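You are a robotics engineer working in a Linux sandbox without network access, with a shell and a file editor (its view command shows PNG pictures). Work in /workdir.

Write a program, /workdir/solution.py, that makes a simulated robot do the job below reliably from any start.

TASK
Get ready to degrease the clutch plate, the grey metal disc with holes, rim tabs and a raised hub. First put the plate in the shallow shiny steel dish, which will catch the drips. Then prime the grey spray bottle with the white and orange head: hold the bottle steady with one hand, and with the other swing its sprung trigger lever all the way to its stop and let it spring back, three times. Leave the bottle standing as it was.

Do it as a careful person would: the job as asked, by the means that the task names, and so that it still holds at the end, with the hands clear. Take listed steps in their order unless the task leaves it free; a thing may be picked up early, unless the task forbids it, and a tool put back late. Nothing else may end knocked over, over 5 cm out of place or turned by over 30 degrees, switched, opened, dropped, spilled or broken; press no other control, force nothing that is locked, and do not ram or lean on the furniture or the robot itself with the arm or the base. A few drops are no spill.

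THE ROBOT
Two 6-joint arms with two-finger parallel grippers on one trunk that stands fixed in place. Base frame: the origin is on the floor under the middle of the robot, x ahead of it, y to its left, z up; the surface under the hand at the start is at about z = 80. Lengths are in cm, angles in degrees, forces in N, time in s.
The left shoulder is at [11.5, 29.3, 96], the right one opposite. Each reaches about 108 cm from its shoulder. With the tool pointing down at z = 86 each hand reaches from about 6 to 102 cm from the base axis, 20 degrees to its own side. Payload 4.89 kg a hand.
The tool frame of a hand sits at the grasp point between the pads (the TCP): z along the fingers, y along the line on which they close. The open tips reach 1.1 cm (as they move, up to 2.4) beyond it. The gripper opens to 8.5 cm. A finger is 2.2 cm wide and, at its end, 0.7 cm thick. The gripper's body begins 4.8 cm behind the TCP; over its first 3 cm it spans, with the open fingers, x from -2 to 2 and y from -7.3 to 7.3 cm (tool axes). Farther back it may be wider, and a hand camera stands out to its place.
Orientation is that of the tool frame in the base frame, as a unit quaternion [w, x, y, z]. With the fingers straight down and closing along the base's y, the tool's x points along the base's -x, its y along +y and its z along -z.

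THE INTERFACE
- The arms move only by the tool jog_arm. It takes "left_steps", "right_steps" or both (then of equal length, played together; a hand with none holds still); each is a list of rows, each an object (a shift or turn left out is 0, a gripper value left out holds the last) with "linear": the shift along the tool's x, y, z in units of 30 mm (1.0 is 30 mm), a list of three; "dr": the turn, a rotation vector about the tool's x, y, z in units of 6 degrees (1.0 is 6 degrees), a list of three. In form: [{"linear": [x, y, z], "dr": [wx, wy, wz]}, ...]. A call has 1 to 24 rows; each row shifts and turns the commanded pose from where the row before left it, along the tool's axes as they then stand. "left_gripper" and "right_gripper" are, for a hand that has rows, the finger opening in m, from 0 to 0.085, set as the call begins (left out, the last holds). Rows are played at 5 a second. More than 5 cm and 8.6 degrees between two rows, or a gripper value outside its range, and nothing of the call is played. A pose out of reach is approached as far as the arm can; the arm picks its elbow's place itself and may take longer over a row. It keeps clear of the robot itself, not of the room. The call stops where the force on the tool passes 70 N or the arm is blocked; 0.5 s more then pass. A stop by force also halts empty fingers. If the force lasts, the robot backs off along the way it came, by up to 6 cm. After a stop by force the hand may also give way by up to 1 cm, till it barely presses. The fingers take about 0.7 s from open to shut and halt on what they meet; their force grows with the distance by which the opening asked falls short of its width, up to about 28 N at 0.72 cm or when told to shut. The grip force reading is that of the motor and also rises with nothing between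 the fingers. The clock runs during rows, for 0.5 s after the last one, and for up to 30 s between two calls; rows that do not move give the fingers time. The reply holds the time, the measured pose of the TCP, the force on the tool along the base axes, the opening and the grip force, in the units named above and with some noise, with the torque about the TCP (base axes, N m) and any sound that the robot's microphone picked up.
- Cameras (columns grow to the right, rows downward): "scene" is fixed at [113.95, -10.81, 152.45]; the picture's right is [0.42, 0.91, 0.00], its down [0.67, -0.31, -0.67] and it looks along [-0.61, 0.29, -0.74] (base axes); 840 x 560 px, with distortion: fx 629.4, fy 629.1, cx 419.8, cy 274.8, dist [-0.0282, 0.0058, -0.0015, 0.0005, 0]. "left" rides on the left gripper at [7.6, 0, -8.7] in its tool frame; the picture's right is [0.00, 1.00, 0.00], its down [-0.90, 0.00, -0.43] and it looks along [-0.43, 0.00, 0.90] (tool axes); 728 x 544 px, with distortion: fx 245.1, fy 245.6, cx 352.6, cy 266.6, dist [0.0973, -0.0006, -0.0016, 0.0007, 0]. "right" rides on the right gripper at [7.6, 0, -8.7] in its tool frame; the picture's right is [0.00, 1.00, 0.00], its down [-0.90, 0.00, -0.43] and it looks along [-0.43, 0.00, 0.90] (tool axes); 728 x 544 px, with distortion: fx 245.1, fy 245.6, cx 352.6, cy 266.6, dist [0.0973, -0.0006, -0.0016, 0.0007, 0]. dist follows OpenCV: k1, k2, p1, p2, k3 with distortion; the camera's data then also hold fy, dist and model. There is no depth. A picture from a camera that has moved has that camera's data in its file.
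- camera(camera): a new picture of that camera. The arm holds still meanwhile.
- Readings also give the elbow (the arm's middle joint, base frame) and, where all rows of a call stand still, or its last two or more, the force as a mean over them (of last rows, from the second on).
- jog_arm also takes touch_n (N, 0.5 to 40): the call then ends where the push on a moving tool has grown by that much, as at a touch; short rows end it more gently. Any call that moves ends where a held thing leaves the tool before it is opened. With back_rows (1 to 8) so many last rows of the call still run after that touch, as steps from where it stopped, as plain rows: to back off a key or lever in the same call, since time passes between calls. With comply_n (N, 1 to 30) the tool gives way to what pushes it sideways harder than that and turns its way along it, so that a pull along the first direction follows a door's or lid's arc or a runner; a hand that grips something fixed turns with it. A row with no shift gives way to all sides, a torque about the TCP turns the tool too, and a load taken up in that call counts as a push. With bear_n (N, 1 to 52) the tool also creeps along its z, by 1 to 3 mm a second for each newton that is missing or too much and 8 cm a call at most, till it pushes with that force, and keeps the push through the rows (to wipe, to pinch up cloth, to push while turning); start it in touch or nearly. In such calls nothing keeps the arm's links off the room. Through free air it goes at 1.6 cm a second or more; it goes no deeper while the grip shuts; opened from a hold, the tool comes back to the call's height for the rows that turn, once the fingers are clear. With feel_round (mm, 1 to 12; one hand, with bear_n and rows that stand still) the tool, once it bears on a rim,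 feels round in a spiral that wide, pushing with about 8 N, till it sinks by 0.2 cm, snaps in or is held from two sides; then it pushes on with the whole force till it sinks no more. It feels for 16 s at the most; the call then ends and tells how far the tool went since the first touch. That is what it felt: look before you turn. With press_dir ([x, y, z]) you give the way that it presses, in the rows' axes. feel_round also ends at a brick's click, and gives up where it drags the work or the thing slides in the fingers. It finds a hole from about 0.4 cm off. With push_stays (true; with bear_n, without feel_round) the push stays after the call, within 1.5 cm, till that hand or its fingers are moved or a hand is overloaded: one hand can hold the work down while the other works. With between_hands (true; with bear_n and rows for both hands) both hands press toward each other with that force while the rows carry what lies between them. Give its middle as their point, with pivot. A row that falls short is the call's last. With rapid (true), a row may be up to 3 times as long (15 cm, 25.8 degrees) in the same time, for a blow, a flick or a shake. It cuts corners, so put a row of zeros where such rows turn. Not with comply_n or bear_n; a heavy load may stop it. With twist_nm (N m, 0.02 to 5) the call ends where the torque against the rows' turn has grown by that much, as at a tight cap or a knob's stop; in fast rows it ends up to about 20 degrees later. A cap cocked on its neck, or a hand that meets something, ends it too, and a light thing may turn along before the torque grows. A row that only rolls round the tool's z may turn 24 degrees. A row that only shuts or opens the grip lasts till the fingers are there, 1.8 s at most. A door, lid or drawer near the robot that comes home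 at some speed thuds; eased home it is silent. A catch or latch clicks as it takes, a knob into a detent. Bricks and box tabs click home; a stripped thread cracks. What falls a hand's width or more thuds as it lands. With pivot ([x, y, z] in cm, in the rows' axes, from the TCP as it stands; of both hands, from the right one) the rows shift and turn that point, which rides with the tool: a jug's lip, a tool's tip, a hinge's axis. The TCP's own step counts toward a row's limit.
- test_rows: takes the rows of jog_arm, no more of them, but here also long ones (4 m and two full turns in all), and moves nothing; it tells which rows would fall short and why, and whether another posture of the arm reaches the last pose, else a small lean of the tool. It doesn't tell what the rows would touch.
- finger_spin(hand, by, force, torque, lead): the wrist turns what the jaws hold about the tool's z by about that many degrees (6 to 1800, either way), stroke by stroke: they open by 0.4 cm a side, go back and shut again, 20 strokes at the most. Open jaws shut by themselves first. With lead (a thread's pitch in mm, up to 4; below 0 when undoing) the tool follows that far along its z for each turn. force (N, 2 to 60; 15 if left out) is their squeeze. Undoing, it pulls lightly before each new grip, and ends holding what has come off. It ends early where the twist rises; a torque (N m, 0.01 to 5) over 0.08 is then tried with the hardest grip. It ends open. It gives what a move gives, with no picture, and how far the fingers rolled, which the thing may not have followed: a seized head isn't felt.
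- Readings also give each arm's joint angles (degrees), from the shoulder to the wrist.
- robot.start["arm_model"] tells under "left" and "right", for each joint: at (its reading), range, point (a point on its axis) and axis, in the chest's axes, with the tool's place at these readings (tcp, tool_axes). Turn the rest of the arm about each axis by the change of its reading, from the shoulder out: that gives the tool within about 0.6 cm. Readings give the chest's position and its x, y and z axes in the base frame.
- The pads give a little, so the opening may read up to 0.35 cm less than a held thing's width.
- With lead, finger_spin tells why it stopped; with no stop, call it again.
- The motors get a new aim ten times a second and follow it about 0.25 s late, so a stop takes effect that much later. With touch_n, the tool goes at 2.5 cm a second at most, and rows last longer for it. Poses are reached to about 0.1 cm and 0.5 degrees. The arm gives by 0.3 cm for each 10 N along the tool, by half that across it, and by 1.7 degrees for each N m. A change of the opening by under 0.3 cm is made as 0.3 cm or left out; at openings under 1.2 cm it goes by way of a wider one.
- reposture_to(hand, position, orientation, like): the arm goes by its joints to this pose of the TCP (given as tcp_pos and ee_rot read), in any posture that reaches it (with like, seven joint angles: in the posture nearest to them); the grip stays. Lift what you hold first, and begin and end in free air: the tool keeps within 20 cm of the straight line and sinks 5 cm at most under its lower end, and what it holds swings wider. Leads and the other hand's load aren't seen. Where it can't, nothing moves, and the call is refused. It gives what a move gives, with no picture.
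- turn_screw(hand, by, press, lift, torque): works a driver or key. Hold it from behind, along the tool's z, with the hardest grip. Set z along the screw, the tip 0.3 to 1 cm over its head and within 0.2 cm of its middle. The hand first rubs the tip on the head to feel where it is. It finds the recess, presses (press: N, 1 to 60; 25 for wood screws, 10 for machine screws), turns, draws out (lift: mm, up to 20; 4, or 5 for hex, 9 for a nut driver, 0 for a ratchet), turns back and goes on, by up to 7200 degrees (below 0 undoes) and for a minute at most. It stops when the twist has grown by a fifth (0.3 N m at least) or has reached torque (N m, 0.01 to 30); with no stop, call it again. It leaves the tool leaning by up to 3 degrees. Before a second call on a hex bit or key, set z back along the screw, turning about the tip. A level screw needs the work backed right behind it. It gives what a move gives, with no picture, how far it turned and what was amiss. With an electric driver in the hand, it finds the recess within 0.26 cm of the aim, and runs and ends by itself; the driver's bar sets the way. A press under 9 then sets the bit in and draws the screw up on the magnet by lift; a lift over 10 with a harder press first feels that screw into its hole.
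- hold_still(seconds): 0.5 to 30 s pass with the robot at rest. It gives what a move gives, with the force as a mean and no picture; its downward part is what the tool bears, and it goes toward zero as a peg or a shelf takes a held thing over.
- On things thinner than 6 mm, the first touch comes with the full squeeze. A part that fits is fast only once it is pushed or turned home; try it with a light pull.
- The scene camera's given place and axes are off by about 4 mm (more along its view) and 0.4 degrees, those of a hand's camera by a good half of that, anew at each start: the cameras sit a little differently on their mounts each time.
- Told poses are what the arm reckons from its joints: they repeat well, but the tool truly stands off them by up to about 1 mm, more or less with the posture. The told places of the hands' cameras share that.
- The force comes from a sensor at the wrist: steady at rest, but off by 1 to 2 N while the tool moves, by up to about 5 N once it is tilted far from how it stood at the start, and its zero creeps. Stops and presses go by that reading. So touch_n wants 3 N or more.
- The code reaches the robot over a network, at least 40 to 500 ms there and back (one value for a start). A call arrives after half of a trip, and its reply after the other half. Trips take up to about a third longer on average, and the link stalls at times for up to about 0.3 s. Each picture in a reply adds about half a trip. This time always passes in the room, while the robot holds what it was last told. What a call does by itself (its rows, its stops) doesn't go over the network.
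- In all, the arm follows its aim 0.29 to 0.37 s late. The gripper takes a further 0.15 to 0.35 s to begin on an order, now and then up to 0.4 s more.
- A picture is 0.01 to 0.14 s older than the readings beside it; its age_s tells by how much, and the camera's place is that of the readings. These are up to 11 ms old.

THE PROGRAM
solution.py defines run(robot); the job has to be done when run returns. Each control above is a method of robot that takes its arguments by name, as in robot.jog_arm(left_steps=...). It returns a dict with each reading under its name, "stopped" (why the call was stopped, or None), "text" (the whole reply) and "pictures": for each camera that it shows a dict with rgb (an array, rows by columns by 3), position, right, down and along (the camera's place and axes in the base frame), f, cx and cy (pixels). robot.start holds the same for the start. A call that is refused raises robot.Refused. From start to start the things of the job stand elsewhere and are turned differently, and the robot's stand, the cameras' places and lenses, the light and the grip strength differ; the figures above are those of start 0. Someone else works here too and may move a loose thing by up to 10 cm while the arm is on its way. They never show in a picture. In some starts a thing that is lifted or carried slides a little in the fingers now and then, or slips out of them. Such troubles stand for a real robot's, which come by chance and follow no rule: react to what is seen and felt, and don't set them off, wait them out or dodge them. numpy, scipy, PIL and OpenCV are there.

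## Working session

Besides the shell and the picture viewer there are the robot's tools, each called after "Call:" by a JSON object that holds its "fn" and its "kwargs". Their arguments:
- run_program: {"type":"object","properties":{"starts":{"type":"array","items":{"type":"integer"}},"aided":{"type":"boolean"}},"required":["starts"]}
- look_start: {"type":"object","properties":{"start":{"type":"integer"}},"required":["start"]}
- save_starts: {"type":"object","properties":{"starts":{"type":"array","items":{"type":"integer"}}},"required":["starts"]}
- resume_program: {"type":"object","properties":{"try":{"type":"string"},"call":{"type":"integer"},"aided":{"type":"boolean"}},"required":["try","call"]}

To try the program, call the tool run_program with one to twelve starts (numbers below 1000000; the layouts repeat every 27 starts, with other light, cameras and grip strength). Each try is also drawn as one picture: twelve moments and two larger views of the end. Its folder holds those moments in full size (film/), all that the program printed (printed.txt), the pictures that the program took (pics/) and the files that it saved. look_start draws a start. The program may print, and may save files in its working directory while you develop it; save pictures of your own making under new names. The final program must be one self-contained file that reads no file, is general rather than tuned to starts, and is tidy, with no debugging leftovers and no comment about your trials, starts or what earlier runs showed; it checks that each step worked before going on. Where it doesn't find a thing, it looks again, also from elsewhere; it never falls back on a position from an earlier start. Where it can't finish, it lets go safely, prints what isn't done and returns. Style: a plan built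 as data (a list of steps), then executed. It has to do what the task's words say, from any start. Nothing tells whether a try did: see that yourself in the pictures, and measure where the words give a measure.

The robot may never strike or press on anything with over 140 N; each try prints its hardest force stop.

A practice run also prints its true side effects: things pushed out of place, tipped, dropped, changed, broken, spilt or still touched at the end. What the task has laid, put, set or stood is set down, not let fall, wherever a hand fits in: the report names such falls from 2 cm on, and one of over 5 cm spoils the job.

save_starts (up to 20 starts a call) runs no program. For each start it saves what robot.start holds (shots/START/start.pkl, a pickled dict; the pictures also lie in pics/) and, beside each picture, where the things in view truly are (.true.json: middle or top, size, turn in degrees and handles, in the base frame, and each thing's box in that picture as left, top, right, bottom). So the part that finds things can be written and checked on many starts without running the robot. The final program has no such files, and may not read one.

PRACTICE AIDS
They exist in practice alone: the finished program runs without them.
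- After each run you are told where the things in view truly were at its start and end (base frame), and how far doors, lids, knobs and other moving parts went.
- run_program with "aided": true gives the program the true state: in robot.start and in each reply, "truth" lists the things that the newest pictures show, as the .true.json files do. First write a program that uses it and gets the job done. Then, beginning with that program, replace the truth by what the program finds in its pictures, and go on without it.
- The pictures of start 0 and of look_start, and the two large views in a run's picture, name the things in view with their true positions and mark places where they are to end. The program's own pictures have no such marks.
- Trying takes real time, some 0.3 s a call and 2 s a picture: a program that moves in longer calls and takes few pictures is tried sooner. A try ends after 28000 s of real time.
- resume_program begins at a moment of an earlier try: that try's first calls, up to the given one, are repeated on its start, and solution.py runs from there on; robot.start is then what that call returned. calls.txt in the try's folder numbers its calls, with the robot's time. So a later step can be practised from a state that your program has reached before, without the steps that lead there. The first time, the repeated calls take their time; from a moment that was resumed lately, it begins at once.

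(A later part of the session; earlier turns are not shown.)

```bash
cd /workdir; cut -c1-190 runs/008_start0/printed.txt | head -150
```

```text
      P ((83.9, 15.3, 81.7), 0, 0) start
      D ((63.1, 22.5, 82.1), 0, 0) start
      B ((48.4, 7.1, 91.2), -133.0, 0) start
      T -0.0 start
== raise the hands #0 t0
== find the plate, the dish and the bottle #2 t10
   found [array([83.69, 14.9 , 80.  ]), array([62.73, 22.06, 80.  ]), array([47.75,  6.44, 80.  ])] err [-0.21 -0.4 ] err [-0.37 -0.44] err [0.02 0.02] 1
== grip the plate by its hub #5 t10
   grip left az+165 dip 90
   plate s0.90 [84.06 15.34 79.89] tilt 0.4 err [0.16 0.04] w 7.04
   plate s0.89 [84.06 15.34 79.91] tilt 0.8 err [0.16 0.04] w 7.04
   plate s0.89 [84.05 15.34 79.93] tilt 0.4 err [0.15 0.04] w 7.04
   plate s0.64 [84.06 15.36 79.98] tilt 0.8 err [0.16 0.06] w 7.04
   closed hub 3.09 27.3
   plate s0.57 [84.02 15.38 79.97] tilt 1.0 err [0.12 0.08] w 3.09
== lift the plate #17 t42
      P ((84.0, 15.4, 86.6), 0, 1) #18 t46 follow<slide<arrive<move_plate L[84.1 15.4 88.1] R[ 48.  -36.  121.9]
   plate s0.53 [84.03 15.41 84.86] tilt 0.5 err [0.03 0.01] w 3.09
== carry the plate over the dish #19 t46
   bottle ('q1.00', 2, '[48.19  6.22 80.  ]', 48, 'err [ 0.16 -0.45] 1')
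   plate s0.54 [84.03 15.41 84.85] tilt 0.3 err [0.03 0.01] w 3.09
   rim s0.13 [74.4  18.59 80.  ] err [11.3  -3.91]
   rim s0.55 [64.4  21.65 80.  ] err [ 1.3  -0.85]
   rim s0.64 [62.81 21.92 80.  ] err [-0.29 -0.58]
      P ((77.0, 17.5, 86.7), 0, 1) #25 t54 follow<slide<arrive<move_plate L[77.2 17.5 88.2] R[ 48.  -36.  121.9]
   bottle ('q1.02', 2, '[48.2   6.22 80.  ]', 48, 'err [ 0.17 -0.46] 1')
   plate s0.52 [77.14 17.48 84.93] tilt 1.7 err [ 0.14 -0.02] w 3.09
   rim s0.29 [62.94 22.33 80.  ] err [-0.16 -0.17]
   rim s0.41 [64.24 21.59 80.  ] err [ 1.14 -0.91]
   rim s0.61 [62.91 21.51 80.  ] err [-0.19 -0.99]
      P ((63.5, 21.4, 86.7), 0, 1) #31 t63 follow<slide<arrive<move_plate L[63.6 21.4 88.2] R[ 48.  -36.  121.9]
      P ((62.9, 21.5, 86.7), 0, 2) #32 t64 follow<slide<arrive<move_plate L[63.1 21.5 88.2] R[ 48.  -36.  121.9]
   bottle ('q1.01', 2, '[48.15  6.24 80.  ]', 48, 'err [ 0.15 -0.4 ] 1')
   plate s0.43 [62.99 21.38 84.99] tilt 0.5 err [ 0.09 -0.12] w 3.09
   rim s0.49 [63.35 22.29 80.  ] err [ 0.25 -0.21]
      P ((63.3, 22.5, 86.6), 0, 2) #36 t68 follow<slide<arrive<move_plate L[63.4 22.5 88.1] R[ 48.  -36.  121.9]
   bottle ('q1.02', 2, '[48.2   6.23 80.  ]', 48, 'err [ 0.18 -0.45] 1')
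   plate s0.48 [63.32 22.42 84.83] tilt 1.3 err [ 0.02 -0.08] w 3.09
   rim s0.66 [63.02 22.53 80.  ] err [-0.08  0.03]
      P ((63.0, 22.5, 86.7), 0, 1) #40 t71 follow<slide<arrive<move_plate L[63.2 22.5 88.2] R[ 48.  -36.  121.9]
   bottle ('q1.02', 2, '[48.16  6.21 80.  ]', 48, 'err [ 0.13 -0.43] 1')
   plate s0.47 [63.11 22.47 84.88] tilt 0.7 err [ 0.11 -0.03] w 3.09
   rim s0.66 [62.97 22.54 80.  ] err [-0.13  0.04]
== set the plate down in the dish #43 t71
   STOP stopped in row 18 (left hand): the force on the tool changed by as much as was asked; the commanded pose now l #44 t77 follow<slide<nudge<touch_down L[63.3 22.5 85.2] R[ 48.  -36.  1
      P ((63.1, 22.5, 83.6), 0, 2) #44 t77 follow<slide<nudge<touch_down L[63.3 22.5 85.2] R[ 48.  -36.  121.9]
   touch_down 1.84
   plate s0.84 [63.16 22.54 81.84] tilt 2.3 err [0.06 0.04] w 7.04
   rim s0.70 [62.94 22.57 80.  ] err [-0.16  0.07]
== take the hand away from the dish #47 t84
== hold the bottle steady #49 t92
   grips right az +20 dip 18 left az+180 dip 25
   bottle ('q1.00', 3, '[48.21  6.19 80.  ]', 49, 'err [ 0.15 -0.49] 2')
   bottle ('q1.52', 3, '[47.84  6.62 80.  ]', 48, 'err [0.22 0.08] 1')
   bottle ('q1.21', 3, '[47.85  6.69 80.  ]', 48, 'err [0.28 0.12] 1')
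   bottle ('q1.20', 3, '[47.79  6.65 80.  ]', 48, 'err [0.21 0.14] 1')
   bottle ('q1.19', 3, '[47.83  6.73 80.  ]', 48, 'err [0.29 0.16] 1')
   bottle ('q1.21', 3, '[47.86  6.73 80.  ]', 48, 'err [0.31 0.14] 1')
   bottle ('q1.21', 3, '[47.86  6.72 80.  ]', 48, 'err [0.31 0.14] 1')
   force right [-1.5 -1.7  1.9]
   closed bottle 2.99 28.3
   force right [-1.  -2.3  2.3]
   force right [-0.8 -2.2  5.5]
   force right [-0.8 -2.2  8.4]
== feel for the trigger #85 t138
   bottle ('q1.14', 2, '[47.81  6.72 80.  ]', 48, 'err [0.34 0.1 ] 1')
   force left [2.  1.6 0.4]
   push depth -0.77 F [-0.36 -0.05  0.3 ] hold [-0.72 -0.34 14.65] T -0.0
   push depth -0.67 F [-0.44 -0.26 -0.1 ] hold [-0.73 -0.33 14.65] T -0.0
   push depth -0.31 F [-0.13  0.15 -0.5 ] hold [-0.73 -0.33 14.65] T -0.0
   push depth -0.21 F [-0.27  0.3  -0.1 ] hold [-0.73 -0.33 14.65] T -0.0
   push depth -0.02 F [-0.05  0.36 -0.3 ] hold [-0.73 -0.33 14.65] T -0.0
   push depth 0.20 F [ 0.07 -0.07 -0.5 ] hold [-0.73 -0.33 14.65] T -0.0
   push depth 0.31 F [ 2.65  0.64 -0.3 ] hold [-0.77 -0.33 14.67] T -0.0
== work the trigger, stroke 1 #104 t162
   SOUND  [[1.0, 0.0, 0.0], [0.0, 1.0, 0.0], [0.0, 0.0, 1.0]] heard: click #105 t164 follow<slide<go_to_depth<push_till L[51.8 11.2 96.4] R[47.4  5.9 94.7]
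      T 11.3 #105 t164 follow<slide<go_to_depth<push_till L[51.8 11.2 96.4] R[47.4  5.9 94.7]
   push depth 1.29 F [ 6.78 -0.36  0.  ] hold [-0.91 -0.3  14.69] T 11.3
      T 15.3 #107 t166 follow<slide<go_to_depth<push_till L[51.6 10.9 96.4] R[47.4  5.8 94.7]
   push depth 1.62 F [ 7.78 -0.12 -0.5 ] hold [-0.94 -0.3  14.7 ] T 15.2
      T 17.9 #109 t169 follow<slide<go_to_depth<push_till L[51.4 10.7 96.4] R[47.4  5.8 94.7]
   push depth 1.86 F [ 8.56  1.11 -0.4 ] hold [-0.99 -0.34 14.71] T 17.9
      T 20.0 #111 t171 follow<slide<go_to_depth<push_till L[51.3 10.6 96.4] R[47.4  5.8 94.7]
   push depth 2.01 F [ 8.42 -0.09  0.1 ] hold [-1.   -0.33 14.72] T 19.8
      B ((48.2, 6.9, 91.3), -132.0, 2) #113 t174 follow<slide<go_to_depth<push_till L[51.2 10.5 96.5] R[47.3  5.7 94.8]
   push depth 2.14 F [11.47  1.31  0.  ] hold [-1.1  -0.34 14.75] T 20.0
   push depth 2.33 F [15.8   0.23 -0.1 ] hold [-1.23 -0.31 14.77] T 20.0
      B ((48.3, 7.2, 91.2), -132.0, 0) #117 t179 follow<slide<go_to_depth<work_trigger L[52.8 12.3 96.3] R[47.5  6.  94.7]
      T -0.0 #117 t179 follow<slide<go_to_depth<work_trigger L[52.8 12.3 96.3] R[47.5  6.  94.7]
   push depth -0.24 F [-0.66 -0.46 -0.1 ] hold [-0.72 -0.3  14.66] T -0.0
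   push depth -0.25 F [ 0.33 -0.51 -0.5 ] hold [-0.72 -0.3  14.66] T -0.0
   push depth 0.06 F [0.53 0.61 0.1 ] hold [-0.72 -0.3  14.66] T -0.0
   push depth 0.16 F [ 0.82  0.74 -0.1 ] hold [-0.72 -0.3  14.66] T -0.0
   push depth 0.33 F [ 2.75  1.13 -0.1 ] hold [-0.74 -0.3  14.66] T -0.0
== work the trigger, stroke 2 #126 t191
   SOUND  0.0, 0.0001], [0.0, 1.0, 0.0], [-0.0001, 0.0, 1.0]] heard: click #127 t192 follow<slide<go_to_depth<push_till L[51.8 11.1 96.4] R[47.4  5.9 94.7]
      T 11.5 #127 t192 follow<slide<go_to_depth<push_till L[51.8 11.1 96.4] R[47.4  5.9 94.7]
   push depth 1.34 F [7.48 0.95 0.1 ] hold [-0.91 -0.28 14.71] T 11.5
      T 14.1 #129 t195 follow<slide<go_to_depth<push_till L[51.6 10.9 96.4] R[47.4  5.8 94.7]
      B ((48.1, 7.0, 91.3), -132.0, 1) #130 t196 force<push_till<work_trigger L[51.6 10.9 96.4] R[47.4  5.8 94.7]
   push depth 1.59 F [8.68 0.82 0.5 ] hold [-0.97 -0.27 14.73] T 14.0
      T 18.5 #131 t198 follow<slide<go_to_depth<push_till L[51.4 10.7 96.4] R[47.4  5.8 94.7]
   push depth 1.90 F [9.79 0.34 0.  ] hold [-0.96 -0.27 14.73] T 18.6
      T 19.9 #133 t200 follow<slide<go_to_depth<push_till L[51.3 10.6 96.4] R[47.3  5.8 94.7]
   push depth 2.01 F [ 9.39 -0.56 -0.3 ] hold [-1.   -0.25 14.73] T 19.9
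   push depth 2.18 F [12.96  0.1   0.5 ] hold [-1.1  -0.27 14.74] T 20.0
   push depth 2.36 F [16.35 -1.42  0.1 ] hold [-1.22 -0.22 14.77] T 20.0
      B ((48.3, 7.2, 91.2), -131.0, 0) #139 t208 follow<slide<go_to_depth<work_trigger L[52.8 12.3 96.3] R[47.5  6.  94.7]
      T -0.0 #139 t208 follow<slide<go_to_depth<work_trigger L[52.8 12.3 96.3] R[47.5  6.  94.7]
   push depth -0.27 F [-0.21  0.08  0.1 ] hold [-0.71 -0.27 14.69] T -0.0
   push depth -0.16 F [0.  0.  0.1] hold [-0.71 -0.27 14.69] T -0.0
   push depth -0.03 F [0.45 0.4  0.  ] hold [-0.71 -0.27 14.69] T -0.0
   push depth 0.28 F [ 0.63 -0.1   0.  ] hold [-0.71 -0.27 14.69] T -0.0
   push depth 0.31 F [ 2.85  0.28 -0.2 ] hold [-0.73 -0.27 14.69] T -0.0
== work the trigger, stroke 3 #148 t220
   SOUND  0.0, 0.0001], [0.0, 1.0, 0.0], [-0.0001, 0.0, 1.0]] heard: click #149 t221 follow<slide<go_to_depth<push_till L[51.8 11.1 96.4] R[47.4  5.9 94.7]
      T 10.9 #149 t221 follow<slide<go_to_depth<push_till L[51.8 11.1 96.4] R[47.4  5.9 94.7]
   push depth 1.31 F [ 7.16  0.12 -0.1 ] hold [-0.91 -0.26 14.72] T 10.9
      B ((48.1, 7.0, 91.3), -131.0, 1) #151 t224 follow<slide<go_to_depth<push_till L[51.6 10.9 96.4] R[47.4  5.8 94.7]
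      T 14.6 #151 t224 follow<slide<go_to_depth<push_till L[51.6 10.9 96.4] R[47.4  5.8 94.7]
   push depth 1.66 F [8.24 0.56 0.6 ] hold [-0.98 -0.29 14.73] T 14.6
      T 17.1 #153 t226 follow<slide<go_to_depth<push_till L[51.4 10.7 96.4] R[47.3  5.8 94.7]
   push depth 1.89 F [ 9.34 -0.21 -0.2 ] hold [-1.01 -0.28 14.74] T 17.2
      T 19.0 #155 t229 follow<slide<go_to_depth<push_till L[51.3 10.6 96.4] R[47.3  5.8 94.7]
   push depth 2.00 F [ 8.98 -1.6   0.2 ] hold [-1.01 -0.21 14.76] T 19.0
      T 20.0 #157 t232 follow<slide<go_to_depth<push_till L[51.2 10.5 96.4] R[47.3  5.7 94.8]
   push depth 2.20 F [11.97  0.15 -0.2 ] hold [-1.11 -0.3  14.76] T 20.0
   push depth 2.33 F [14.59  0.09 -0.3 ] hold [-1.2  -0.28 14.79] T 20.0
      B ((47.9, 6.8, 91.4), -131.0, 3) #161 t237 follow<slide<go_to_depth<push_till L[51.  10.3 96.5] R[47.1  5.6 94.8]
   push depth 2.51 F [18.44 -0.75  0.1 ] hold [-1.3  -0.23 14.82] T 20.0
      B ((48.2, 7.2, 91.2), -131.0, 0) #163 t240 follow<slide<go_to_depth<work_trigger L[52.8 12.3 96.4] R[47.5  6.1 94.7]
      T -0.0 #163 t240 follow<slide<go_to_depth<work_trigger L[52.8 12.3 96.4] R[47.5  6.1 94.7]
   push depth -0.25 F [-0.21  0.08 -0.3 ] hold [-0.7  -0.2  14.71] T -0.0
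   push depth -0.23 F [0.29 0.13 0.  ] hold [-0.7  -0.2  14.71] T -0.0
   push depth 0.08 F [ 0.77 -0.25  0.  ] hold [-0.7  -0.2  14.71] T -0.0
   push depth 0.18 F [ 0.7  -0.18  0.3 ] hold [-0.7  -0.21 14.71] T -0.0
   push depth 0.35 F [2.34 0.09 0.3 ] hold [-0.71 -0.22 14.72] T -0.0
   push depth 0.50 F [ 5.58 -1.71  0.  ] hold [-0.83 -0.2  14.73] T 0.3
== let go of the bottle #174 t254
== check that the plate lies in the dish and the bottle stands #181 t277
   found [array([62.88, 22.23, 81.9 ]), array([62.63, 21.94, 80.  ]), array([47.7 ,  6.45, 80.  ])] err [-0.22 -0.27] err [-0.47 -0.56] err [ 0.05 -0.11] 1
Done: the plate lies in the dish, and the bottle is primed and stands.
calls 184 cpu 24
```

View /workdir/runs/008_start0/film.png

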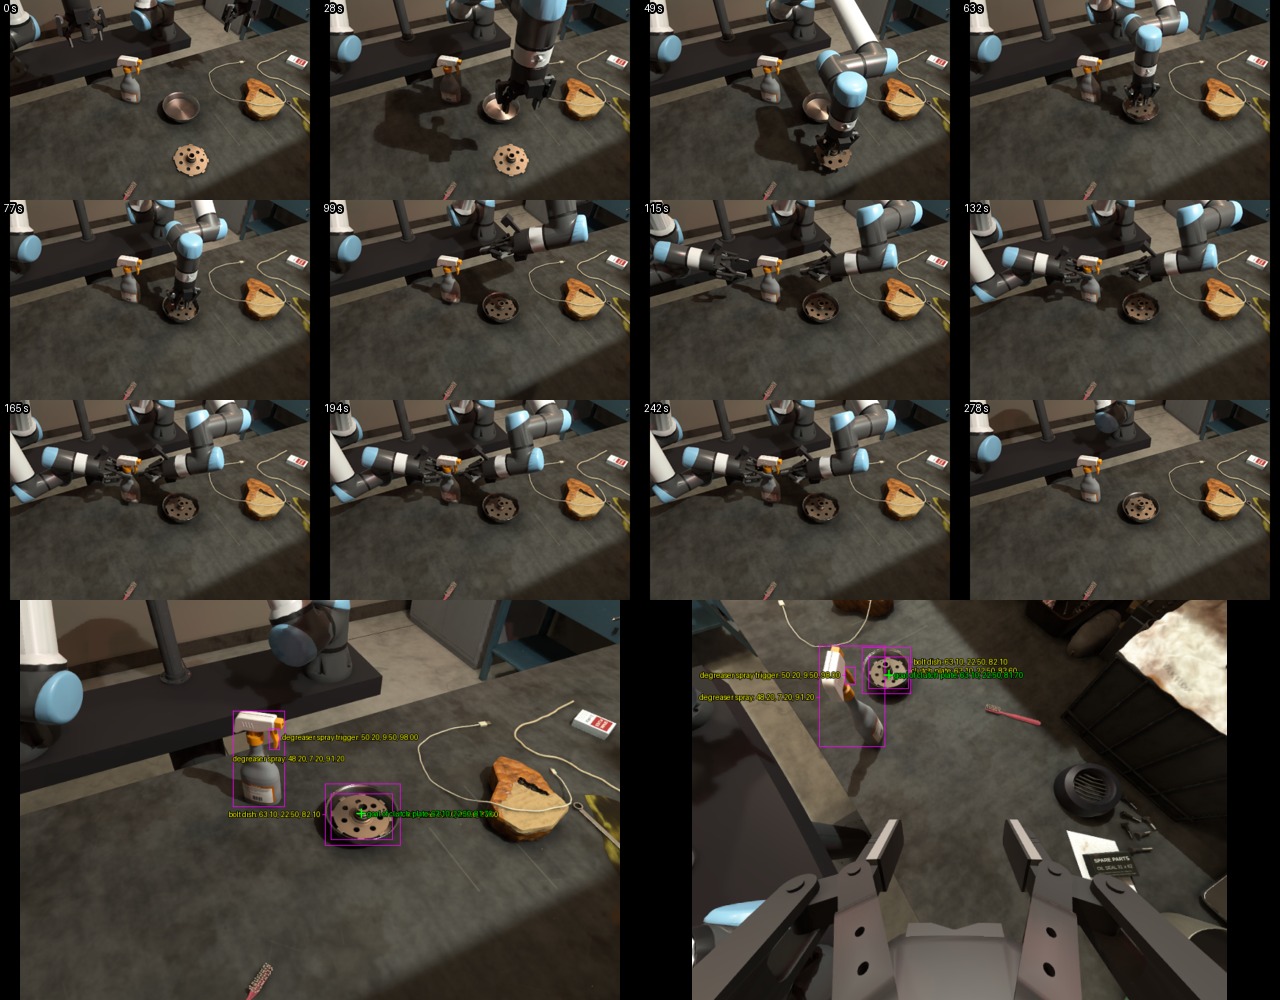

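```bash
cd /workdir; ls runs/008_start0/pics | head -30; cat > dev/sheet.py <<'EOF'
import sys,glob
from PIL import Image, ImageDraw
run=glob.glob(f'/workdir/runs/{int(sys.argv[1]):03d}_*')[0]
fs=[glob.glob(f'{run}/pics/{int(n):03d}_*.png')[0] for n in sys.argv[2:]]
W,H=640,478; cols=2 if len(fs)<=4 else 3
if cols==3: W,H=520,389
im=Image.new('RGB',(W*cols,H*((len(fs)+cols-1)//cols)))
for i,f in enumerate(fs):
    a=Image.open(f).convert('RGB').resize((W,H)); ImageDraw.Draw(a).text((4,4),f.split('/')[-1],fill='yellow'); im.paste(a,(W*(i%cols),H*(i//cols)))
im.save('/workdir/pics/sheet.png')
EOF
head -60 runs/008_start0/calls.txt | cut -c1-100
```

```text
000_left.json
000_left.png
000_right.json
000_right.png
000_scene.json
000_scene.png
004_scene.json
004_scene.png
005_left.json
005_left.png
006_right.json
006_right.png
012_left.json
012_left.png
014_left.json
014_left.png
017_left.json
017_left.png
019_left.json
019_left.png
022_left.json
022_left.png
024_left.json
024_left.png
025_scene.json
025_scene.png
026_right.json
026_right.png
027_left.json
027_left.png
1 4.7 s jog_arm
2 9.6 s jog_arm
3 10.0 s camera
4 10.5 s camera
5 11.0 s camera
6 22.3 s jog_arm
7 28.0 s jog_arm
8 30.0 s jog_arm
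9 30.3 s camera
10 31.8 s jog_arm
11 32.1 s camera
12 35.4 s jog_arm
13 35.7 s camera
14 38.7 s jog_arm
15 39.0 s camera
16 42.1 s jog_arm
17 42.4 s camera
18 45.6 s jog_arm
19 46.0 s camera
20 46.6 s camera
21 47.1 s camera
22 47.9 s camera
23 48.6 s camera
24 49.1 s camera
25 53.5 s jog_arm
26 53.8 s camera
27 54.4 s camera
28 55.0 s camera
29 55.7 s camera
30 56.1 s camera
31 63.3 s jog_arm
32 64.5 s jog_arm
33 64.8 s camera
34 65.3 s camera
35 65.9 s camera
36 67.6 s jog_arm
37 68.0 s camera
38 68.5 s camera
39 69.1 s camera
40 70.6 s jog_arm
41 70.9 s camera
42 71.4 s camera
43 72.1 s camera
44 76.7 s jog_arm
45 79.3 s jog_arm
46 83.9 s jog_arm
47 84.3 s camera
48 86.5 s jog_arm
49 91.7 s jog_arm
50 94.8 s jog_arm
51 98.7 s jog_arm
52 99.1 s camera
53 99.6 s camera
54 100.1 s camera
55 102.1 s jog_arm
56 102.5 s camera
57 103.0 s camera
58 103.5 s camera
59 106.5 s jog_arm
60 111.1 s jog_arm
```

Call:
{"fn": "run_program", "kwargs": {"starts": [1,2,3,4,5,6], "aided": true}}

```text
start 1: the program ran to its end; ended at 537 s after 224 calls; force stops 0; side effects: none; picture: runs/009_start1/film.png
truly, at the start (base frame, cm): clutch plate middle [97.1, 16.7, 81.7], turned 48.0 degrees; bolt dish middle [69.7, 3.5, 82.1], turned -17.0 degrees; degreaser spray middle [46.7, -19.7, 91.2], turned -89.0 degrees; degreaser spray trigger middle [46.6, -16.6, 98.0], turned to -0.0 degrees (shut 0.0, open 20.0); charging cable middle [68.4, 48.8, 81.9]; taped parcel middle [77.4, 49.4, 82.5], turned -90.0 degrees; large USB plug middle [52.3, 62.6, 80.3], turned 79.0 degrees
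truly, at the end (base frame, cm): clutch plate middle [97.2, 16.1, 81.7], turned 49.0 degrees; bolt dish middle [69.7, 3.5, 82.1], turned -17.0 degrees; degreaser spray middle [46.7, -19.7, 91.2], turned -89.0 degrees; degreaser spray trigger middle [46.6, -16.6, 98.0], turned to -0.0 degrees (shut 0.0, open 20.0)
truly, parts that move: degreaser spray trigger turns from 0 (shut) to 20 (open) degrees: -0 at the start, -0 to -0 on the way, -0 at the end
.  ]), array([ 46.69, -20.8 ,  80.  ])] err [-1.03 -1.18] err [ 0.53 -0.1 ] err [-0.15  0.03] 2
== grip the plate by its hub #187 t439
   grip left az -15 dip 80
   plate s0.82 [97.11 16.18 80.52] tilt 0.4 err [ 0.01 -0.12] w 7.04
   plate s0.79 [97.09 16.19 80.51] tilt 0.7 err [-0.01 -0.11] w 7.04
   plate s0.79 [97.07 16.16 80.52] tilt 0.2 err [-0.03 -0.14] w 7.04
   plate s0.66 [97.04 16.13 80.51] tilt 0.6 err [-0.06 -0.17] w 7.04
   closed hub 3.07 24.7
   plate s0.51 [96.99 16.08 80.52] tilt 0.4 err [-0.11 -0.12] w 3.07
== lift the plate #198 t468
      P ((97.1, 16.2, 86.0), 0, 0) #199 t472 follow<slide<arrive<move_plate L[96.9 16.2 87.6] R[ 48.  -36.1 121.9]
   plate s0.41 [97.05 16.09 84.77] tilt 0.5 err [-0.05 -0.11] w 3.07
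Could not lift the plate: the plate cannot be carried there with this grip.
== raise the hands #200 t472
   STOP stopped in row 24 (left hand): the force on the tool changed by as much as was asked; the commanded pose now l #201 t478 follow<slide<nudge<touch_down L[97.  16.2 83.4] R[ 48.  -36.1 121.9]
      P ((97.3, 16.2, 81.7), 0, 0) #201 t478 follow<slide<nudge<touch_down L[97.  16.2 83.4] R[ 48.  -36.1 121.9]
   touch_down 0.48
== find the plate, the dish and the bottle #205 t492
   found [array([96.23, 15.  , 81.9 ]), array([70.19,  3.34, 80.  ]), array([ 46.75, -20.79,  80.  ])] err [-1.07 -1.2 ] err [ 0.49 -0.16] err [-0.14 -0.03] 3
== grip the plate by its hub #208 t492
   grip left az -15 dip 80
   plate s0.81 [97.28 16.07 80.55] tilt 0.3 err [-0.02 -0.13] w 7.04
   plate s0.78 [97.28 16.05 80.47] tilt 1.3 err [-0.02 -0.15] w 7.04
   plate s0.77 [97.27 16.04 80.5 ] tilt 0.2 err [-0.03 -0.16] w 7.04
   plate s0.65 [97.27 16.03 80.48] tilt 0.7 err [-0.03 -0.17] w 7.04
   closed hub 3.07 24.7
   plate s0.50 [97.2  16.01 80.5 ] tilt 0.4 err [-0.1  -0.09] w 3.07
== lift the plate #219 t521
Could not lift the plate: the plate cannot be carried there with this grip.
   STOP stopped in row 3 (left hand): the force on the tool changed by as much as was asked; the commanded pose now li #220 t523 follow<slide<nudge<touch_down L[97.  16.1 83.3] R[ 48.  -36.1 121.9]
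   touch_down 0.50
Not done: lift the plate; carry the plate over the dish; set the plate down in the dish; take the hand away from the dish; hold the bottle steady; feel for the trigger; work the trigger, stroke 1; work the trigger, stroke 2; work the trigger, stroke 3; let go of the bottle; check that the plate lies in the dish and the bottle stands.
calls 224 cpu 92

start 2: the program ran to its end; ended at 269 s after 198 calls; force stops 0; side effects: none; picture: runs/009_start2/film.png
truly, at the start (base frame, cm): clutch plate middle [98.6, 10.8, 81.7], turned -75.0 degrees; bolt dish middle [73.4, 34.9, 82.1], turned 179.0 degrees; degreaser spray middle [43.1, -9.4, 91.2], turned -52.0 degrees; degreaser spray trigger middle [41.2, -7.0, 98.0], turned to -0.0 degrees (shut 0.0, open 20.0); charging cable middle [68.4, 58.8, 81.9]; taped parcel middle [77.4, 59.4, 82.5], turned -90.0 degrees; large USB plug middle [52.3, 72.6, 80.3], turned 79.0 degrees
truly, at the end (base frame, cm): clutch plate middle [73.4, 34.8, 83.6], turned -78.0 degrees; bolt dish middle [73.4, 34.9, 82.1], turned 179.0 degrees; degreaser spray middle [43.2, -9.4, 91.2], turned -52.0 degrees; degreaser spray trigger middle [41.3, -7.0, 98.0], turned to -0.0 degrees (shut 0.0, open 20.0)
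truly, parts that move: degreaser spray trigger turns from 0 (shut) to 20 (open) degrees: -0 at the start, -0 to 20 on the way, -0 at the end
r L[39.8 -3.3 96.8] R[ 44.3 -10.6  94.7]
   push depth -0.70 F [-0.52  0.14 -0.4 ] hold [-0.74  0.23 14.74] T -0.0
   push depth -0.47 F [ 0.72 -0.04 -0.1 ] hold [-0.74  0.23 14.74] T -0.0
   push depth -0.26 F [ 0.4 -0.3 -0.4] hold [-0.74  0.23 14.74] T -0.0
   push depth -0.05 F [ 0.92  0.06 -0.2 ] hold [-0.74  0.23 14.74] T -0.0
   push depth 0.07 F [ 4.72 -0.05  0.7 ] hold [-0.81  0.22 14.75] T -0.0
== work the trigger, stroke 3 #165 t222
   SOUND  0.0, 0.0001], [0.0, 1.0, 0.0], [-0.0001, 0.0, 1.0]] heard: click #166 t224 follow<slide<go_to_depth<push_till L[40.9 -4.6 96.8] R[ 44.5 -10.8  94.8]
      T 11.7 #166 t224 follow<slide<go_to_depth<push_till L[40.9 -4.6 96.8] R[ 44.5 -10.8  94.8]
   push depth 1.07 F [ 8.02 -1.66 -1.4 ] hold [-1.    0.23 14.78] T 11.6
      T 15.5 #168 t226 follow<slide<go_to_depth<push_till L[41.1 -4.9 96.8] R[ 44.5 -10.8  94.8]
   push depth 1.40 F [ 8.58 -2.08 -2.  ] hold [-1.04  0.24 14.79] T 15.5
      T 17.7 #170 t228 follow<slide<go_to_depth<push_till L[41.2 -5.1 96.9] R[ 44.5 -10.9  94.8]
   push depth 1.64 F [ 9.07 -3.58 -3.8 ] hold [-1.11  0.27 14.82] T 17.7
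      T 19.5 #172 t230 follow<slide<go_to_depth<push_till L[41.3 -5.2 96.9] R[ 44.5 -10.9  94.8]
   push depth 1.76 F [10.05 -2.44 -3.8 ] hold [-1.14  0.25 14.83] T 19.4
      B ((43.5, -9.6, 91.3), -52.0, 2) #174 t232 follow<slide<go_to_depth<push_till L[41.4 -5.3 96.9] R[ 44.6 -11.   94.8]
   push depth 1.91 F [11.93 -4.11 -2.4 ] hold [-1.17  0.27 14.84] T 20.0
   push depth 2.19 F [16.37 -3.2  -0.1 ] hold [-1.36  0.25 14.88] T 20.0
      B ((43.3, -9.3, 91.3), -52.0, 0) #178 t237 follow<slide<go_to_depth<work_trigger L[39.8 -3.3 96.9] R[ 44.3 -10.6  94.8]
      T -0.0 #178 t237 follow<slide<go_to_depth<work_trigger L[39.8 -3.3 96.9] R[ 44.3 -10.6  94.8]
   push depth -0.71 F [ 0.68 -0.26 -0.1 ] hold [-0.79  0.25 14.75] T -0.0
   push depth -0.46 F [ 0.06 -0.42 -0.4 ] hold [-0.78  0.24 14.75] T -0.0
   push depth -0.19 F [-0.52  0.64  0.1 ] hold [-0.78  0.24 14.75] T -0.0
   push depth -0.05 F [ 0.5 -0.  -0.2] hold [-0.78  0.24 14.75] T -0.0
   push depth 0.06 F [ 3.38  0.33 -1.4 ] hold [-0.83  0.24 14.75] T -0.0
== let go of the bottle #187 t247
== check that the plate lies in the dish and the bottle stands #195 t269
   found [array([74.04, 34.83, 81.9 ]), array([73.21, 34.86, 80.  ]), array([ 43.95, -10.04,  80.  ])] err [0.64 0.03] err [-0.19 -0.04] err [-0.02 -0.2 ] -1
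Done: the plate lies in the dish, and the bottle is primed and stands.
calls 198 cpu 31

start 3: the program ran to its end; ended at 334 s after 231 calls; force stops 0; side effects: none; picture: runs/009_start3/film.png
truly, at the start (base frame, cm): clutch plate middle [78.5, 2.8, 81.7], turned 91.0 degrees; bolt dish middle [82.4, 24.0, 82.1], turned 84.0 degrees; degreaser spray middle [46.7, 13.8, 91.2], turned -31.0 degrees; degreaser spray trigger middle [44.0, 15.4, 98.0], turned to -0.0 degrees (shut 0.0, open 20.0); charging cable middle [63.4, 53.8, 81.9]; taped parcel middle [72.4, 54.4, 82.5], turned -90.0 degrees; large USB plug middle [47.3, 67.6, 80.3], turned 79.0 degrees; small USB plug middle [68.2, 70.7, 80.3], turned 163.0 degrees; toothbrush middle [89.1, -13.1, 80.7], turned 125.0 degrees
truly, at the end (base frame, cm): clutch plate middle [82.3, 23.8, 83.6], turned 97.0 degrees; bolt dish middle [82.3, 23.8, 82.1], turned 86.0 degrees; degreaser spray middle [46.7, 13.7, 91.2], turned -31.0 degrees; degreaser spray trigger middle [44.0, 15.3, 98.0], turned to -0.0 degrees (shut 0.0, open 20.0)
truly, parts that move: degreaser spray trigger turns from 0 (shut) to 20 (open) degrees: -0 at the start, -0 to 20 on the way, -0 at the end
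0.8  -0.31 14.65] T -0.0
   push depth -0.78 F [ 0.28 -0.88  0.6 ] hold [-0.8  -0.31 14.65] T -0.0
   push depth -0.52 F [1.36 0.44 0.9 ] hold [-0.8  -0.31 14.65] T -0.0
   push depth -0.32 F [ 2.21 -0.23 -0.4 ] hold [-0.83 -0.32 14.65] T -0.0
   push depth -0.17 F [ 4.91 -1.9   2.3 ] hold [-0.88 -0.28 14.66] T 0.3
== work the trigger, stroke 3 #198 t290
   SOUND  0.0, 0.0001], [0.0, 1.0, 0.0], [-0.0001, 0.0, 1.0]] heard: click #199 t292 follow<slide<go_to_depth<push_till L[43.1 17.2 96.8] R[48.3 12.7 94.7]
      B ((46.8, 13.5, 91.3), -31.0, 1) #199 t292 follow<slide<go_to_depth<push_till L[43.1 17.2 96.8] R[48.3 12.7 94.7]
      T 12.6 #199 t292 follow<slide<go_to_depth<push_till L[43.1 17.2 96.8] R[48.3 12.7 94.7]
   push depth 0.93 F [8.05 0.26 0.2 ] hold [-1.03 -0.32 14.68] T 12.8
      T 15.6 #201 t294 follow<slide<go_to_depth<push_till L[43.3 17.1 96.8] R[48.3 12.7 94.7]
   push depth 1.20 F [ 8.56 -0.02 -0.7 ] hold [-1.07 -0.33 14.69] T 15.5
      T 16.9 #203 t296 follow<slide<go_to_depth<push_till L[43.4 17.  96.9] R[48.3 12.6 94.7]
   push depth 1.31 F [ 9.57  0.22 -2.  ] hold [-1.09 -0.32 14.69] T 16.9
      T 20.0 #205 t298 follow<slide<go_to_depth<push_till L[43.7 16.9 96.9] R[48.4 12.6 94.7]
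   push depth 1.60 F [ 9.65  0.49 -1.6 ] hold [-1.14 -0.32 14.7 ] T 20.0
   push depth 1.68 F [11.79  0.57  0.2 ] hold [-1.21 -0.32 14.7 ] T 20.0
   push depth 1.91 F [13.87  0.38  0.7 ] hold [-1.34 -0.3  14.72] T 20.0
      B ((47.2, 13.3, 91.4), -32.0, 3) #211 t303 follow<slide<go_to_depth<push_till L[44.2 16.6 97. ] R[48.7 12.4 94.8]
   push depth 2.19 F [17.71 -0.28 -0.5 ] hold [-1.52 -0.29 14.79] T 20.0
      B ((46.6, 13.7, 91.3), -31.0, 1) #213 t306 follow<slide<go_to_depth<work_trigger L[41.4 18.1 96.8] R[48.  12.8 94.6]
      T -0.0 #213 t306 follow<slide<go_to_depth<work_trigger L[41.4 18.1 96.8] R[48.  12.8 94.6]
   push depth -1.00 F [-0.01 -0.58  0.7 ] hold [-0.78 -0.35 14.63] T -0.0
   push depth -0.74 F [ 0.55 -0.15 -0.9 ] hold [-0.78 -0.34 14.63] T -0.0
   push depth -0.47 F [ 0.42  0.47 -0.4 ] hold [-0.78 -0.34 14.63] T -0.0
   push depth -0.28 F [3.98 0.91 0.5 ] hold [-0.81 -0.34 14.63] T -0.0
== let go of the bottle #220 t313
== check that the plate lies in the dish and the bottle stands #228 t334
   found [array([82.69, 23.3 , 81.9 ]), array([81.94, 23.54, 80.  ]), array([47.37, 13.17, 80.  ])] err [ 0.39 -0.5 ] err [-0.36 -0.26] err [0.1  0.11] -2
Done: the plate lies in the dish, and the bottle is primed and stands.
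calls 231 cpu 52

start 4: the program ran to its end; ended at 347 s after 237 calls; force stops 0; side effects: bolt dish was pushed out of place; picture: runs/009_start4/film.png
truly, at the start (base frame, cm): clutch plate middle [74.6, -2.0, 81.7], turned 94.0 degrees; bolt dish middle [65.8, 28.7, 82.1], turned 29.0 degrees; degreaser spray middle [47.2, -2.8, 91.2], turned 132.0 degrees; degreaser spray trigger middle [49.2, -5.1, 98.0], turned to -0.0 degrees (shut 0.0, open 20.0); charging cable middle [63.4, 58.8, 81.9]; taped parcel middle [72.4, 59.4, 82.5], turned -90.0 degrees; toothbrush middle [89.1, -8.1, 80.7], turned 125.0 degrees; fan cowl middle [88.9, -40.0, 82.3], turned -60.0 degrees; small USB plug middle [68.2, 75.7, 80.3], turned 163.0 degrees; long spanner middle [85.8, 72.0, 80.4], turned -3.0 degrees
truly, at the end (base frame, cm): clutch plate middle [63.8, 33.7, 83.6], turned 96.0 degrees; bolt dish middle [63.8, 33.7, 82.1], turned 31.0 degrees; degreaser spray middle [47.1, -2.8, 91.2], turned 130.0 degrees; degreaser spray trigger middle [49.1, -5.1, 98.0], turned to -0.0 degrees (shut 0.0, open 20.0)
truly, parts that move: degreaser spray trigger turns from 0 (shut) to 20 (open) degrees: -0 at the start, -0 to 20 on the way, -0 at the end
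th 1.65 F [10.82  2.9   0.5 ] hold [-0.62  0.17 14.69] T 20.0
   push depth 1.72 F [12.19  3.83 -0.2 ] hold [-0.67  0.15 14.74] T 20.0
   push depth 1.89 F [16.37  2.49 -0.1 ] hold [-0.79  0.21 14.72] T 20.0
      T -0.0 #196 t290 follow<slide<go_to_depth<work_trigger L[46.4 -1.6 94.6] R[51.7 -7.9 96.3]
   push depth -0.72 F [-0.3   0.27  0.6 ] hold [-0.3   0.17 14.65] T -0.0
   push depth -0.58 F [ 0.43 -0.12 -0.4 ] hold [-0.3   0.17 14.65] T -0.0
   push depth -0.44 F [ 0.15 -0.13 -0.2 ] hold [-0.3   0.17 14.65] T -0.0
   push depth -0.16 F [ 0.78 -0.03 -0.5 ] hold [-0.31  0.18 14.65] T -0.0
   push depth -0.08 F [ 3.23  0.59 -0.2 ] hold [-0.36  0.18 14.66] T -0.0
== work the trigger, stroke 3 #205 t299
   SOUND  [[1.0, 0.0, 0.0], [0.0, 1.0, 0.0], [0.0, 0.0, 1.0]] heard: click #206 t301 follow<slide<go_to_depth<push_till L[46.2 -1.4 94.7] R[50.7 -6.7 96.4]
      T 10.9 #206 t301 follow<slide<go_to_depth<push_till L[46.2 -1.4 94.7] R[50.7 -6.7 96.4]
   push depth 0.88 F [ 7.65  1.32 -0.2 ] hold [-0.54  0.19 14.69] T 10.8
      T 15.2 #208 t303 follow<slide<go_to_depth<push_till L[46.2 -1.4 94.7] R[50.5 -6.4 96.4]
   push depth 1.21 F [ 8.91  1.67 -0.8 ] hold [-0.56  0.18 14.7 ] T 15.2
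      T 17.9 #210 t305 follow<slide<go_to_depth<push_till L[46.2 -1.4 94.7] R[50.4 -6.2 96.5]
   push depth 1.44 F [ 9.26  1.62 -0.2 ] hold [-0.58  0.2  14.7 ] T 17.9
      T 20.0 #212 t308 follow<slide<go_to_depth<push_till L[46.2 -1.4 94.7] R[50.2 -6.1 96.4]
   push depth 1.63 F [10.95  1.85 -0.1 ] hold [-0.6   0.19 14.7 ] T 20.0
   push depth 1.77 F [13.32  2.54 -0.3 ] hold [-0.69  0.18 14.73] T 20.0
   push depth 1.93 F [17.36  2.4  -0.2 ] hold [-0.82  0.19 14.77] T 20.0
      T -0.0 #218 t314 follow<slide<go_to_depth<work_trigger L[46.4 -1.6 94.6] R[51.7 -7.9 96.3]
   push depth -0.67 F [ 0.1  -0.49  0.  ] hold [-0.32  0.17 14.65] T -0.0
   push depth -0.66 F [ 0.19  0.36 -0.3 ] hold [-0.32  0.17 14.65] T -0.0
   push depth -0.32 F [ 0.62  0.39 -0.3 ] hold [-0.32  0.17 14.65] T -0.0
   push depth -0.20 F [ 0.91  0.26 -0.7 ] hold [-0.32  0.18 14.65] T -0.0
   push depth -0.09 F [ 3.25  1.52 -0.3 ] hold [-0.36  0.18 14.65] T -0.0
== let go of the bottle #227 t324
== check that the plate lies in the dish and the bottle stands #234 t346
   found [array([64.12, 33.87, 81.9 ]), array([64.19, 33.17, 80.  ]), array([46.79, -2.28, 80.  ])] err [0.32 0.17] err [ 0.39 -0.53] err [0.35 0.1 ] -0
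Done: the plate lies in the dish, and the bottle is primed and stands.
calls 237 cpu 44

start 5: the program ran to its end; ended at 529 s after 361 calls; force stops 0; side effects: none; picture: runs/009_start5/film.png
truly, at the start (base frame, cm): clutch plate middle [83.6, 23.6, 81.7], turned 47.0 degrees; bolt dish middle [63.3, 9.8, 82.1], turned 106.0 degrees; degreaser spray middle [57.1, -20.9, 91.2], turned 169.0 degrees; degreaser spray trigger middle [60.1, -21.4, 98.0], turned to -0.0 degrees (shut 0.0, open 20.0); charging cable middle [63.4, 53.8, 81.9]; taped parcel middle [72.4, 54.4, 82.5], turned -90.0 degrees; toothbrush middle [89.1, -13.1, 80.7], turned 125.0 degrees; large USB plug middle [47.3, 67.6, 80.3], turned 79.0 degrees
truly, at the end (base frame, cm): clutch plate middle [63.4, 9.5, 83.6], turned 52.0 degrees; bolt dish middle [63.4, 9.5, 82.1], turned 106.0 degrees; degreaser spray middle [57.1, -20.9, 91.2], turned 169.0 degrees; degreaser spray trigger middle [60.1, -21.5, 98.0], turned to -0.0 degrees (shut 0.0, open 20.0); fan cowl middle [88.9, -45.0, 82.3], turned -60.0 degrees; toothbrush middle [89.1, -13.1, 80.7], turned 125.0 degrees; oil seal box middle [78.8, -62.4, 81.3], turned -28.0 degrees; paper sheet middle [77.6, -62.7, 80.0], its own corners [[77.2, -51.1, 80.0], [69.5, -66.2, 80.0], [78.2, -73.7, 80.0], [85.3, -59.8, 80.0]], 100% lying open; 35 mm case bolt middle [89.7, -59.4, 80.7], turned -110.0 degrees; 40 mm case bolt middle [96.0, -54.4, 80.7], turned -90.0 degrees; 40 mm case bolt middle [93.1, -57.4, 80.7], turned -65.0 degrees
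truly, parts that move: degreaser spray trigger turns from 0 (shut) to 20 (open) degrees: -0 at the start, -0 to 20 on the way, -0 at the end
20.4  94.8] R[ 61.6 -23.5  96.4]
   push depth 0.60 F [ 7.84 -1.02 -1.9 ] hold [-0.94  0.1  14.75] T 11.4
      B ((56.8, -20.9, 91.3), 169.0, 1) #231 t372 follow<slide<go_to_depth<push_till L[ 55.  -20.4  94.8] R[ 61.3 -23.5  96.4]
      T 15.4 #231 t372 follow<slide<go_to_depth<push_till L[ 55.  -20.4  94.8] R[ 61.3 -23.5  96.4]
   push depth 0.94 F [ 8.86 -0.52 -3.1 ] hold [-0.98  0.08 14.76] T 15.3
      T 16.6 #233 t375 follow<slide<go_to_depth<push_till L[ 55.  -20.4  94.8] R[ 61.1 -23.4  96.4]
   push depth 1.08 F [ 9.11 -2.3  -4.7 ] hold [-1.01  0.09 14.76] T 16.7
      T 19.9 #235 t377 follow<slide<go_to_depth<push_till L[ 55.  -20.4  94.8] R[ 60.9 -23.4  96.4]
   push depth 1.34 F [ 9.07 -1.09 -4.5 ] hold [-1.04  0.06 14.76] T 19.9
   push depth 1.46 F [11.25 -1.79 -3.6 ] hold [-1.12  0.08 14.75] T 20.0
   push depth 1.63 F [14.54 -2.47 -1.2 ] hold [-1.24  0.06 14.8 ] T 20.0
      B ((56.5, -20.9, 91.4), 169.0, 3) #241 t384 follow<slide<go_to_depth<push_till L[ 54.6 -20.4  94.8] R[ 60.4 -23.3  96.5]
   push depth 1.83 F [17.93 -2.63 -0.1 ] hold [-1.36  0.07 14.81] T 20.0
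      B ((57.1, -20.9, 91.2), 169.0, 0) #243 t387 follow<slide<go_to_depth<work_trigger L[ 55.4 -20.4  94.7] R[ 63.2 -23.6  96.2]
      T -0.0 #243 t387 follow<slide<go_to_depth<work_trigger L[ 55.4 -20.4  94.7] R[ 63.2 -23.6  96.2]
   push depth -1.04 F [-0.55  0.71 -0.3 ] hold [-0.67  0.11 14.68] T -0.0
   push depth -0.92 F [ 1.1   0.11 -0.4 ] hold [-0.67  0.11 14.68] T -0.0
   push depth -0.79 F [1.1  0.11 0.1 ] hold [-0.66  0.11 14.68] T -0.0
   push depth -0.58 F [ 3.94 -0.35 -0.2 ] hold [-0.68  0.1  14.68] T -0.0
== let go of the bottle #250 t395
Could not let go of the bottle: a hand has no free way up.
== raise the hands #265 t422
Could not raise the hands: a hand has no free way up.
== raise the hands #277 t435
Could not raise the hands: a hand has no free way up.
== raise the hands #289 t448
Could not raise the hands: a hand has no free way up.
== raise the hands #301 t462
Could not raise the hands: a hand has no free way up.
== raise the hands #313 t476
Could not raise the hands: a hand has no free way up.
== raise the hands #325 t489
Could not raise the hands: a hand has no free way up.
== raise the hands #337 t502
Could not raise the hands: a hand has no free way up.
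Not done: raise the hands; find the plate, the dish and the bottle; take the hand away from the dish; let go of the bottle; check that the plate lies in the dish and the bottle stands.
calls 361 cpu 52

start 6: the program ran to its end; ended at 291 s after 201 calls; force stops 0; side effects: none; picture: runs/009_start6/film.png
truly, at the start (base frame, cm): clutch plate middle [67.5, -8.3, 81.7], turned -145.0 degrees; bolt dish middle [61.2, 20.6, 82.1], turned -59.0 degrees; degreaser spray middle [46.3, -27.2, 91.2], turned 37.0 degrees; degreaser spray trigger middle [43.9, -29.1, 98.0], turned to -0.0 degrees (shut 0.0, open 20.0); fan cowl middle [83.9, -50.0, 82.3], turned -60.0 degrees; charging cable middle [58.4, 48.8, 81.9]; taped parcel middle [67.4, 49.4, 82.5], turned -90.0 degrees; toothbrush middle [84.1, -18.1, 80.7], turned 125.0 degrees; oil seal box middle [73.8, -67.4, 81.3], turned -28.0 degrees; paper sheet middle [72.6, -67.7, 80.0], its own corners [[72.2, -56.1, 80.0], [64.5, -71.2, 80.0], [73.2, -78.7, 80.0], [80.3, -64.8, 80.0]], 100% lying open
truly, at the end (base frame, cm): clutch plate middle [61.2, 20.5, 83.6], turned -144.0 degrees; bolt dish middle [61.2, 20.6, 82.1], turned -59.0 degrees; degreaser spray middle [46.2, -27.1, 91.2], turned 37.0 degrees; degreaser spray trigger middle [43.8, -29.0, 98.0], turned to -0.0 degrees (shut 0.0, open 20.0); charging cable middle [58.4, 48.8, 81.9]
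truly, parts that move: degreaser spray trigger turns from 0 (shut) to 20 (open) degrees: -0 at the start, -0 to 20 on the way, -0 at the end
9] T -0.0
   push depth -0.10 F [ 2.77 -0.51 -0.1 ] hold [-0.71  0.47 14.69] T -0.0
== work the trigger, stroke 3 #166 t241
   SOUND  0.0, 0.0001], [0.0, 1.0, 0.0], [-0.0001, 0.0, 1.0]] heard: click #167 t242 follow<slide<go_to_depth<push_till L[ 47.5 -25.8  94.7] R[ 42.4 -30.7  96.4]
      T 10.1 #167 t242 follow<slide<go_to_depth<push_till L[ 47.5 -25.8  94.7] R[ 42.4 -30.7  96.4]
   push depth 0.90 F [ 7.33  1.26 -0.3 ] hold [-0.93  0.44 14.74] T 10.0
      B ((46.3, -26.8, 91.3), 37.0, 2) #169 t244 follow<slide<go_to_depth<push_till L[ 47.5 -25.8  94.7] R[ 42.7 -30.5  96.4]
      T 14.6 #169 t244 follow<slide<go_to_depth<push_till L[ 47.5 -25.8  94.7] R[ 42.7 -30.5  96.4]
   push depth 1.25 F [ 8.19  1.22 -0.7 ] hold [-0.98  0.44 14.74] T 14.5
      T 16.9 #171 t246 follow<slide<go_to_depth<push_till L[ 47.5 -25.8  94.8] R[ 42.8 -30.4  96.4]
   push depth 1.45 F [ 8.32  1.88 -0.8 ] hold [-1.02  0.42 14.74] T 16.8
      T 19.0 #173 t248 follow<slide<go_to_depth<push_till L[ 47.5 -25.8  94.7] R[ 43.  -30.3  96.4]
   push depth 1.64 F [ 9.05  1.18 -1.  ] hold [-1.05  0.43 14.74] T 18.9
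      T 20.0 #175 t251 follow<slide<go_to_depth<push_till L[ 47.6 -25.7  94.8] R[ 43.1 -30.1  96.4]
   push depth 1.82 F [ 9.08  2.04 -3.6 ] hold [-1.14  0.39 14.77] T 20.0
   push depth 2.01 F [12.47  1.17 -0.3 ] hold [-1.25  0.44 14.79] T 20.0
      B ((46.6, -26.6, 91.4), 38.0, 3) #179 t255 follow<slide<go_to_depth<push_till L[ 47.8 -25.5  94.8] R[ 43.4 -29.9  96.4]
   push depth 2.23 F [15.2   0.94  0.  ] hold [-1.4   0.44 14.8 ] T 20.0
      B ((46.1, -27.0, 91.3), 37.0, 1) #181 t257 follow<slide<go_to_depth<work_trigger L[ 47.3 -26.   94.7] R[ 40.9 -31.8  96.4]
      T -0.0 #181 t257 follow<slide<go_to_depth<work_trigger L[ 47.3 -26.   94.7] R[ 40.9 -31.8  96.4]
   push depth -0.98 F [-0.2 -0.1 -0.2] hold [-0.71  0.49 14.7 ] T -0.0
   push depth -0.69 F [ 0.47 -0.37  0.  ] hold [-0.71  0.49 14.7 ] T -0.0
   push depth -0.33 F [0.48 0.13 0.2 ] hold [-0.7   0.49 14.7 ] T -0.0
   push depth -0.21 F [ 0.63 -0.49  0.5 ] hold [-0.7   0.49 14.7 ] T -0.0
   push depth -0.10 F [ 2.94  1.   -0.1 ] hold [-0.74  0.47 14.7 ] T -0.0
== let go of the bottle #190 t267
== check that the plate lies in the dish and the bottle stands #198 t290
   found [array([61.1 , 20.33, 81.9 ]), array([60.79, 20.34, 80.  ]), array([ 46.71, -26.51,  80.  ])] err [-0.1  -0.17] err [-0.41 -0.26] err [ 0.19 -0.16] -0
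Done: the plate lies in the dish, and the bottle is primed and stands.
calls 201 cpu 35
```

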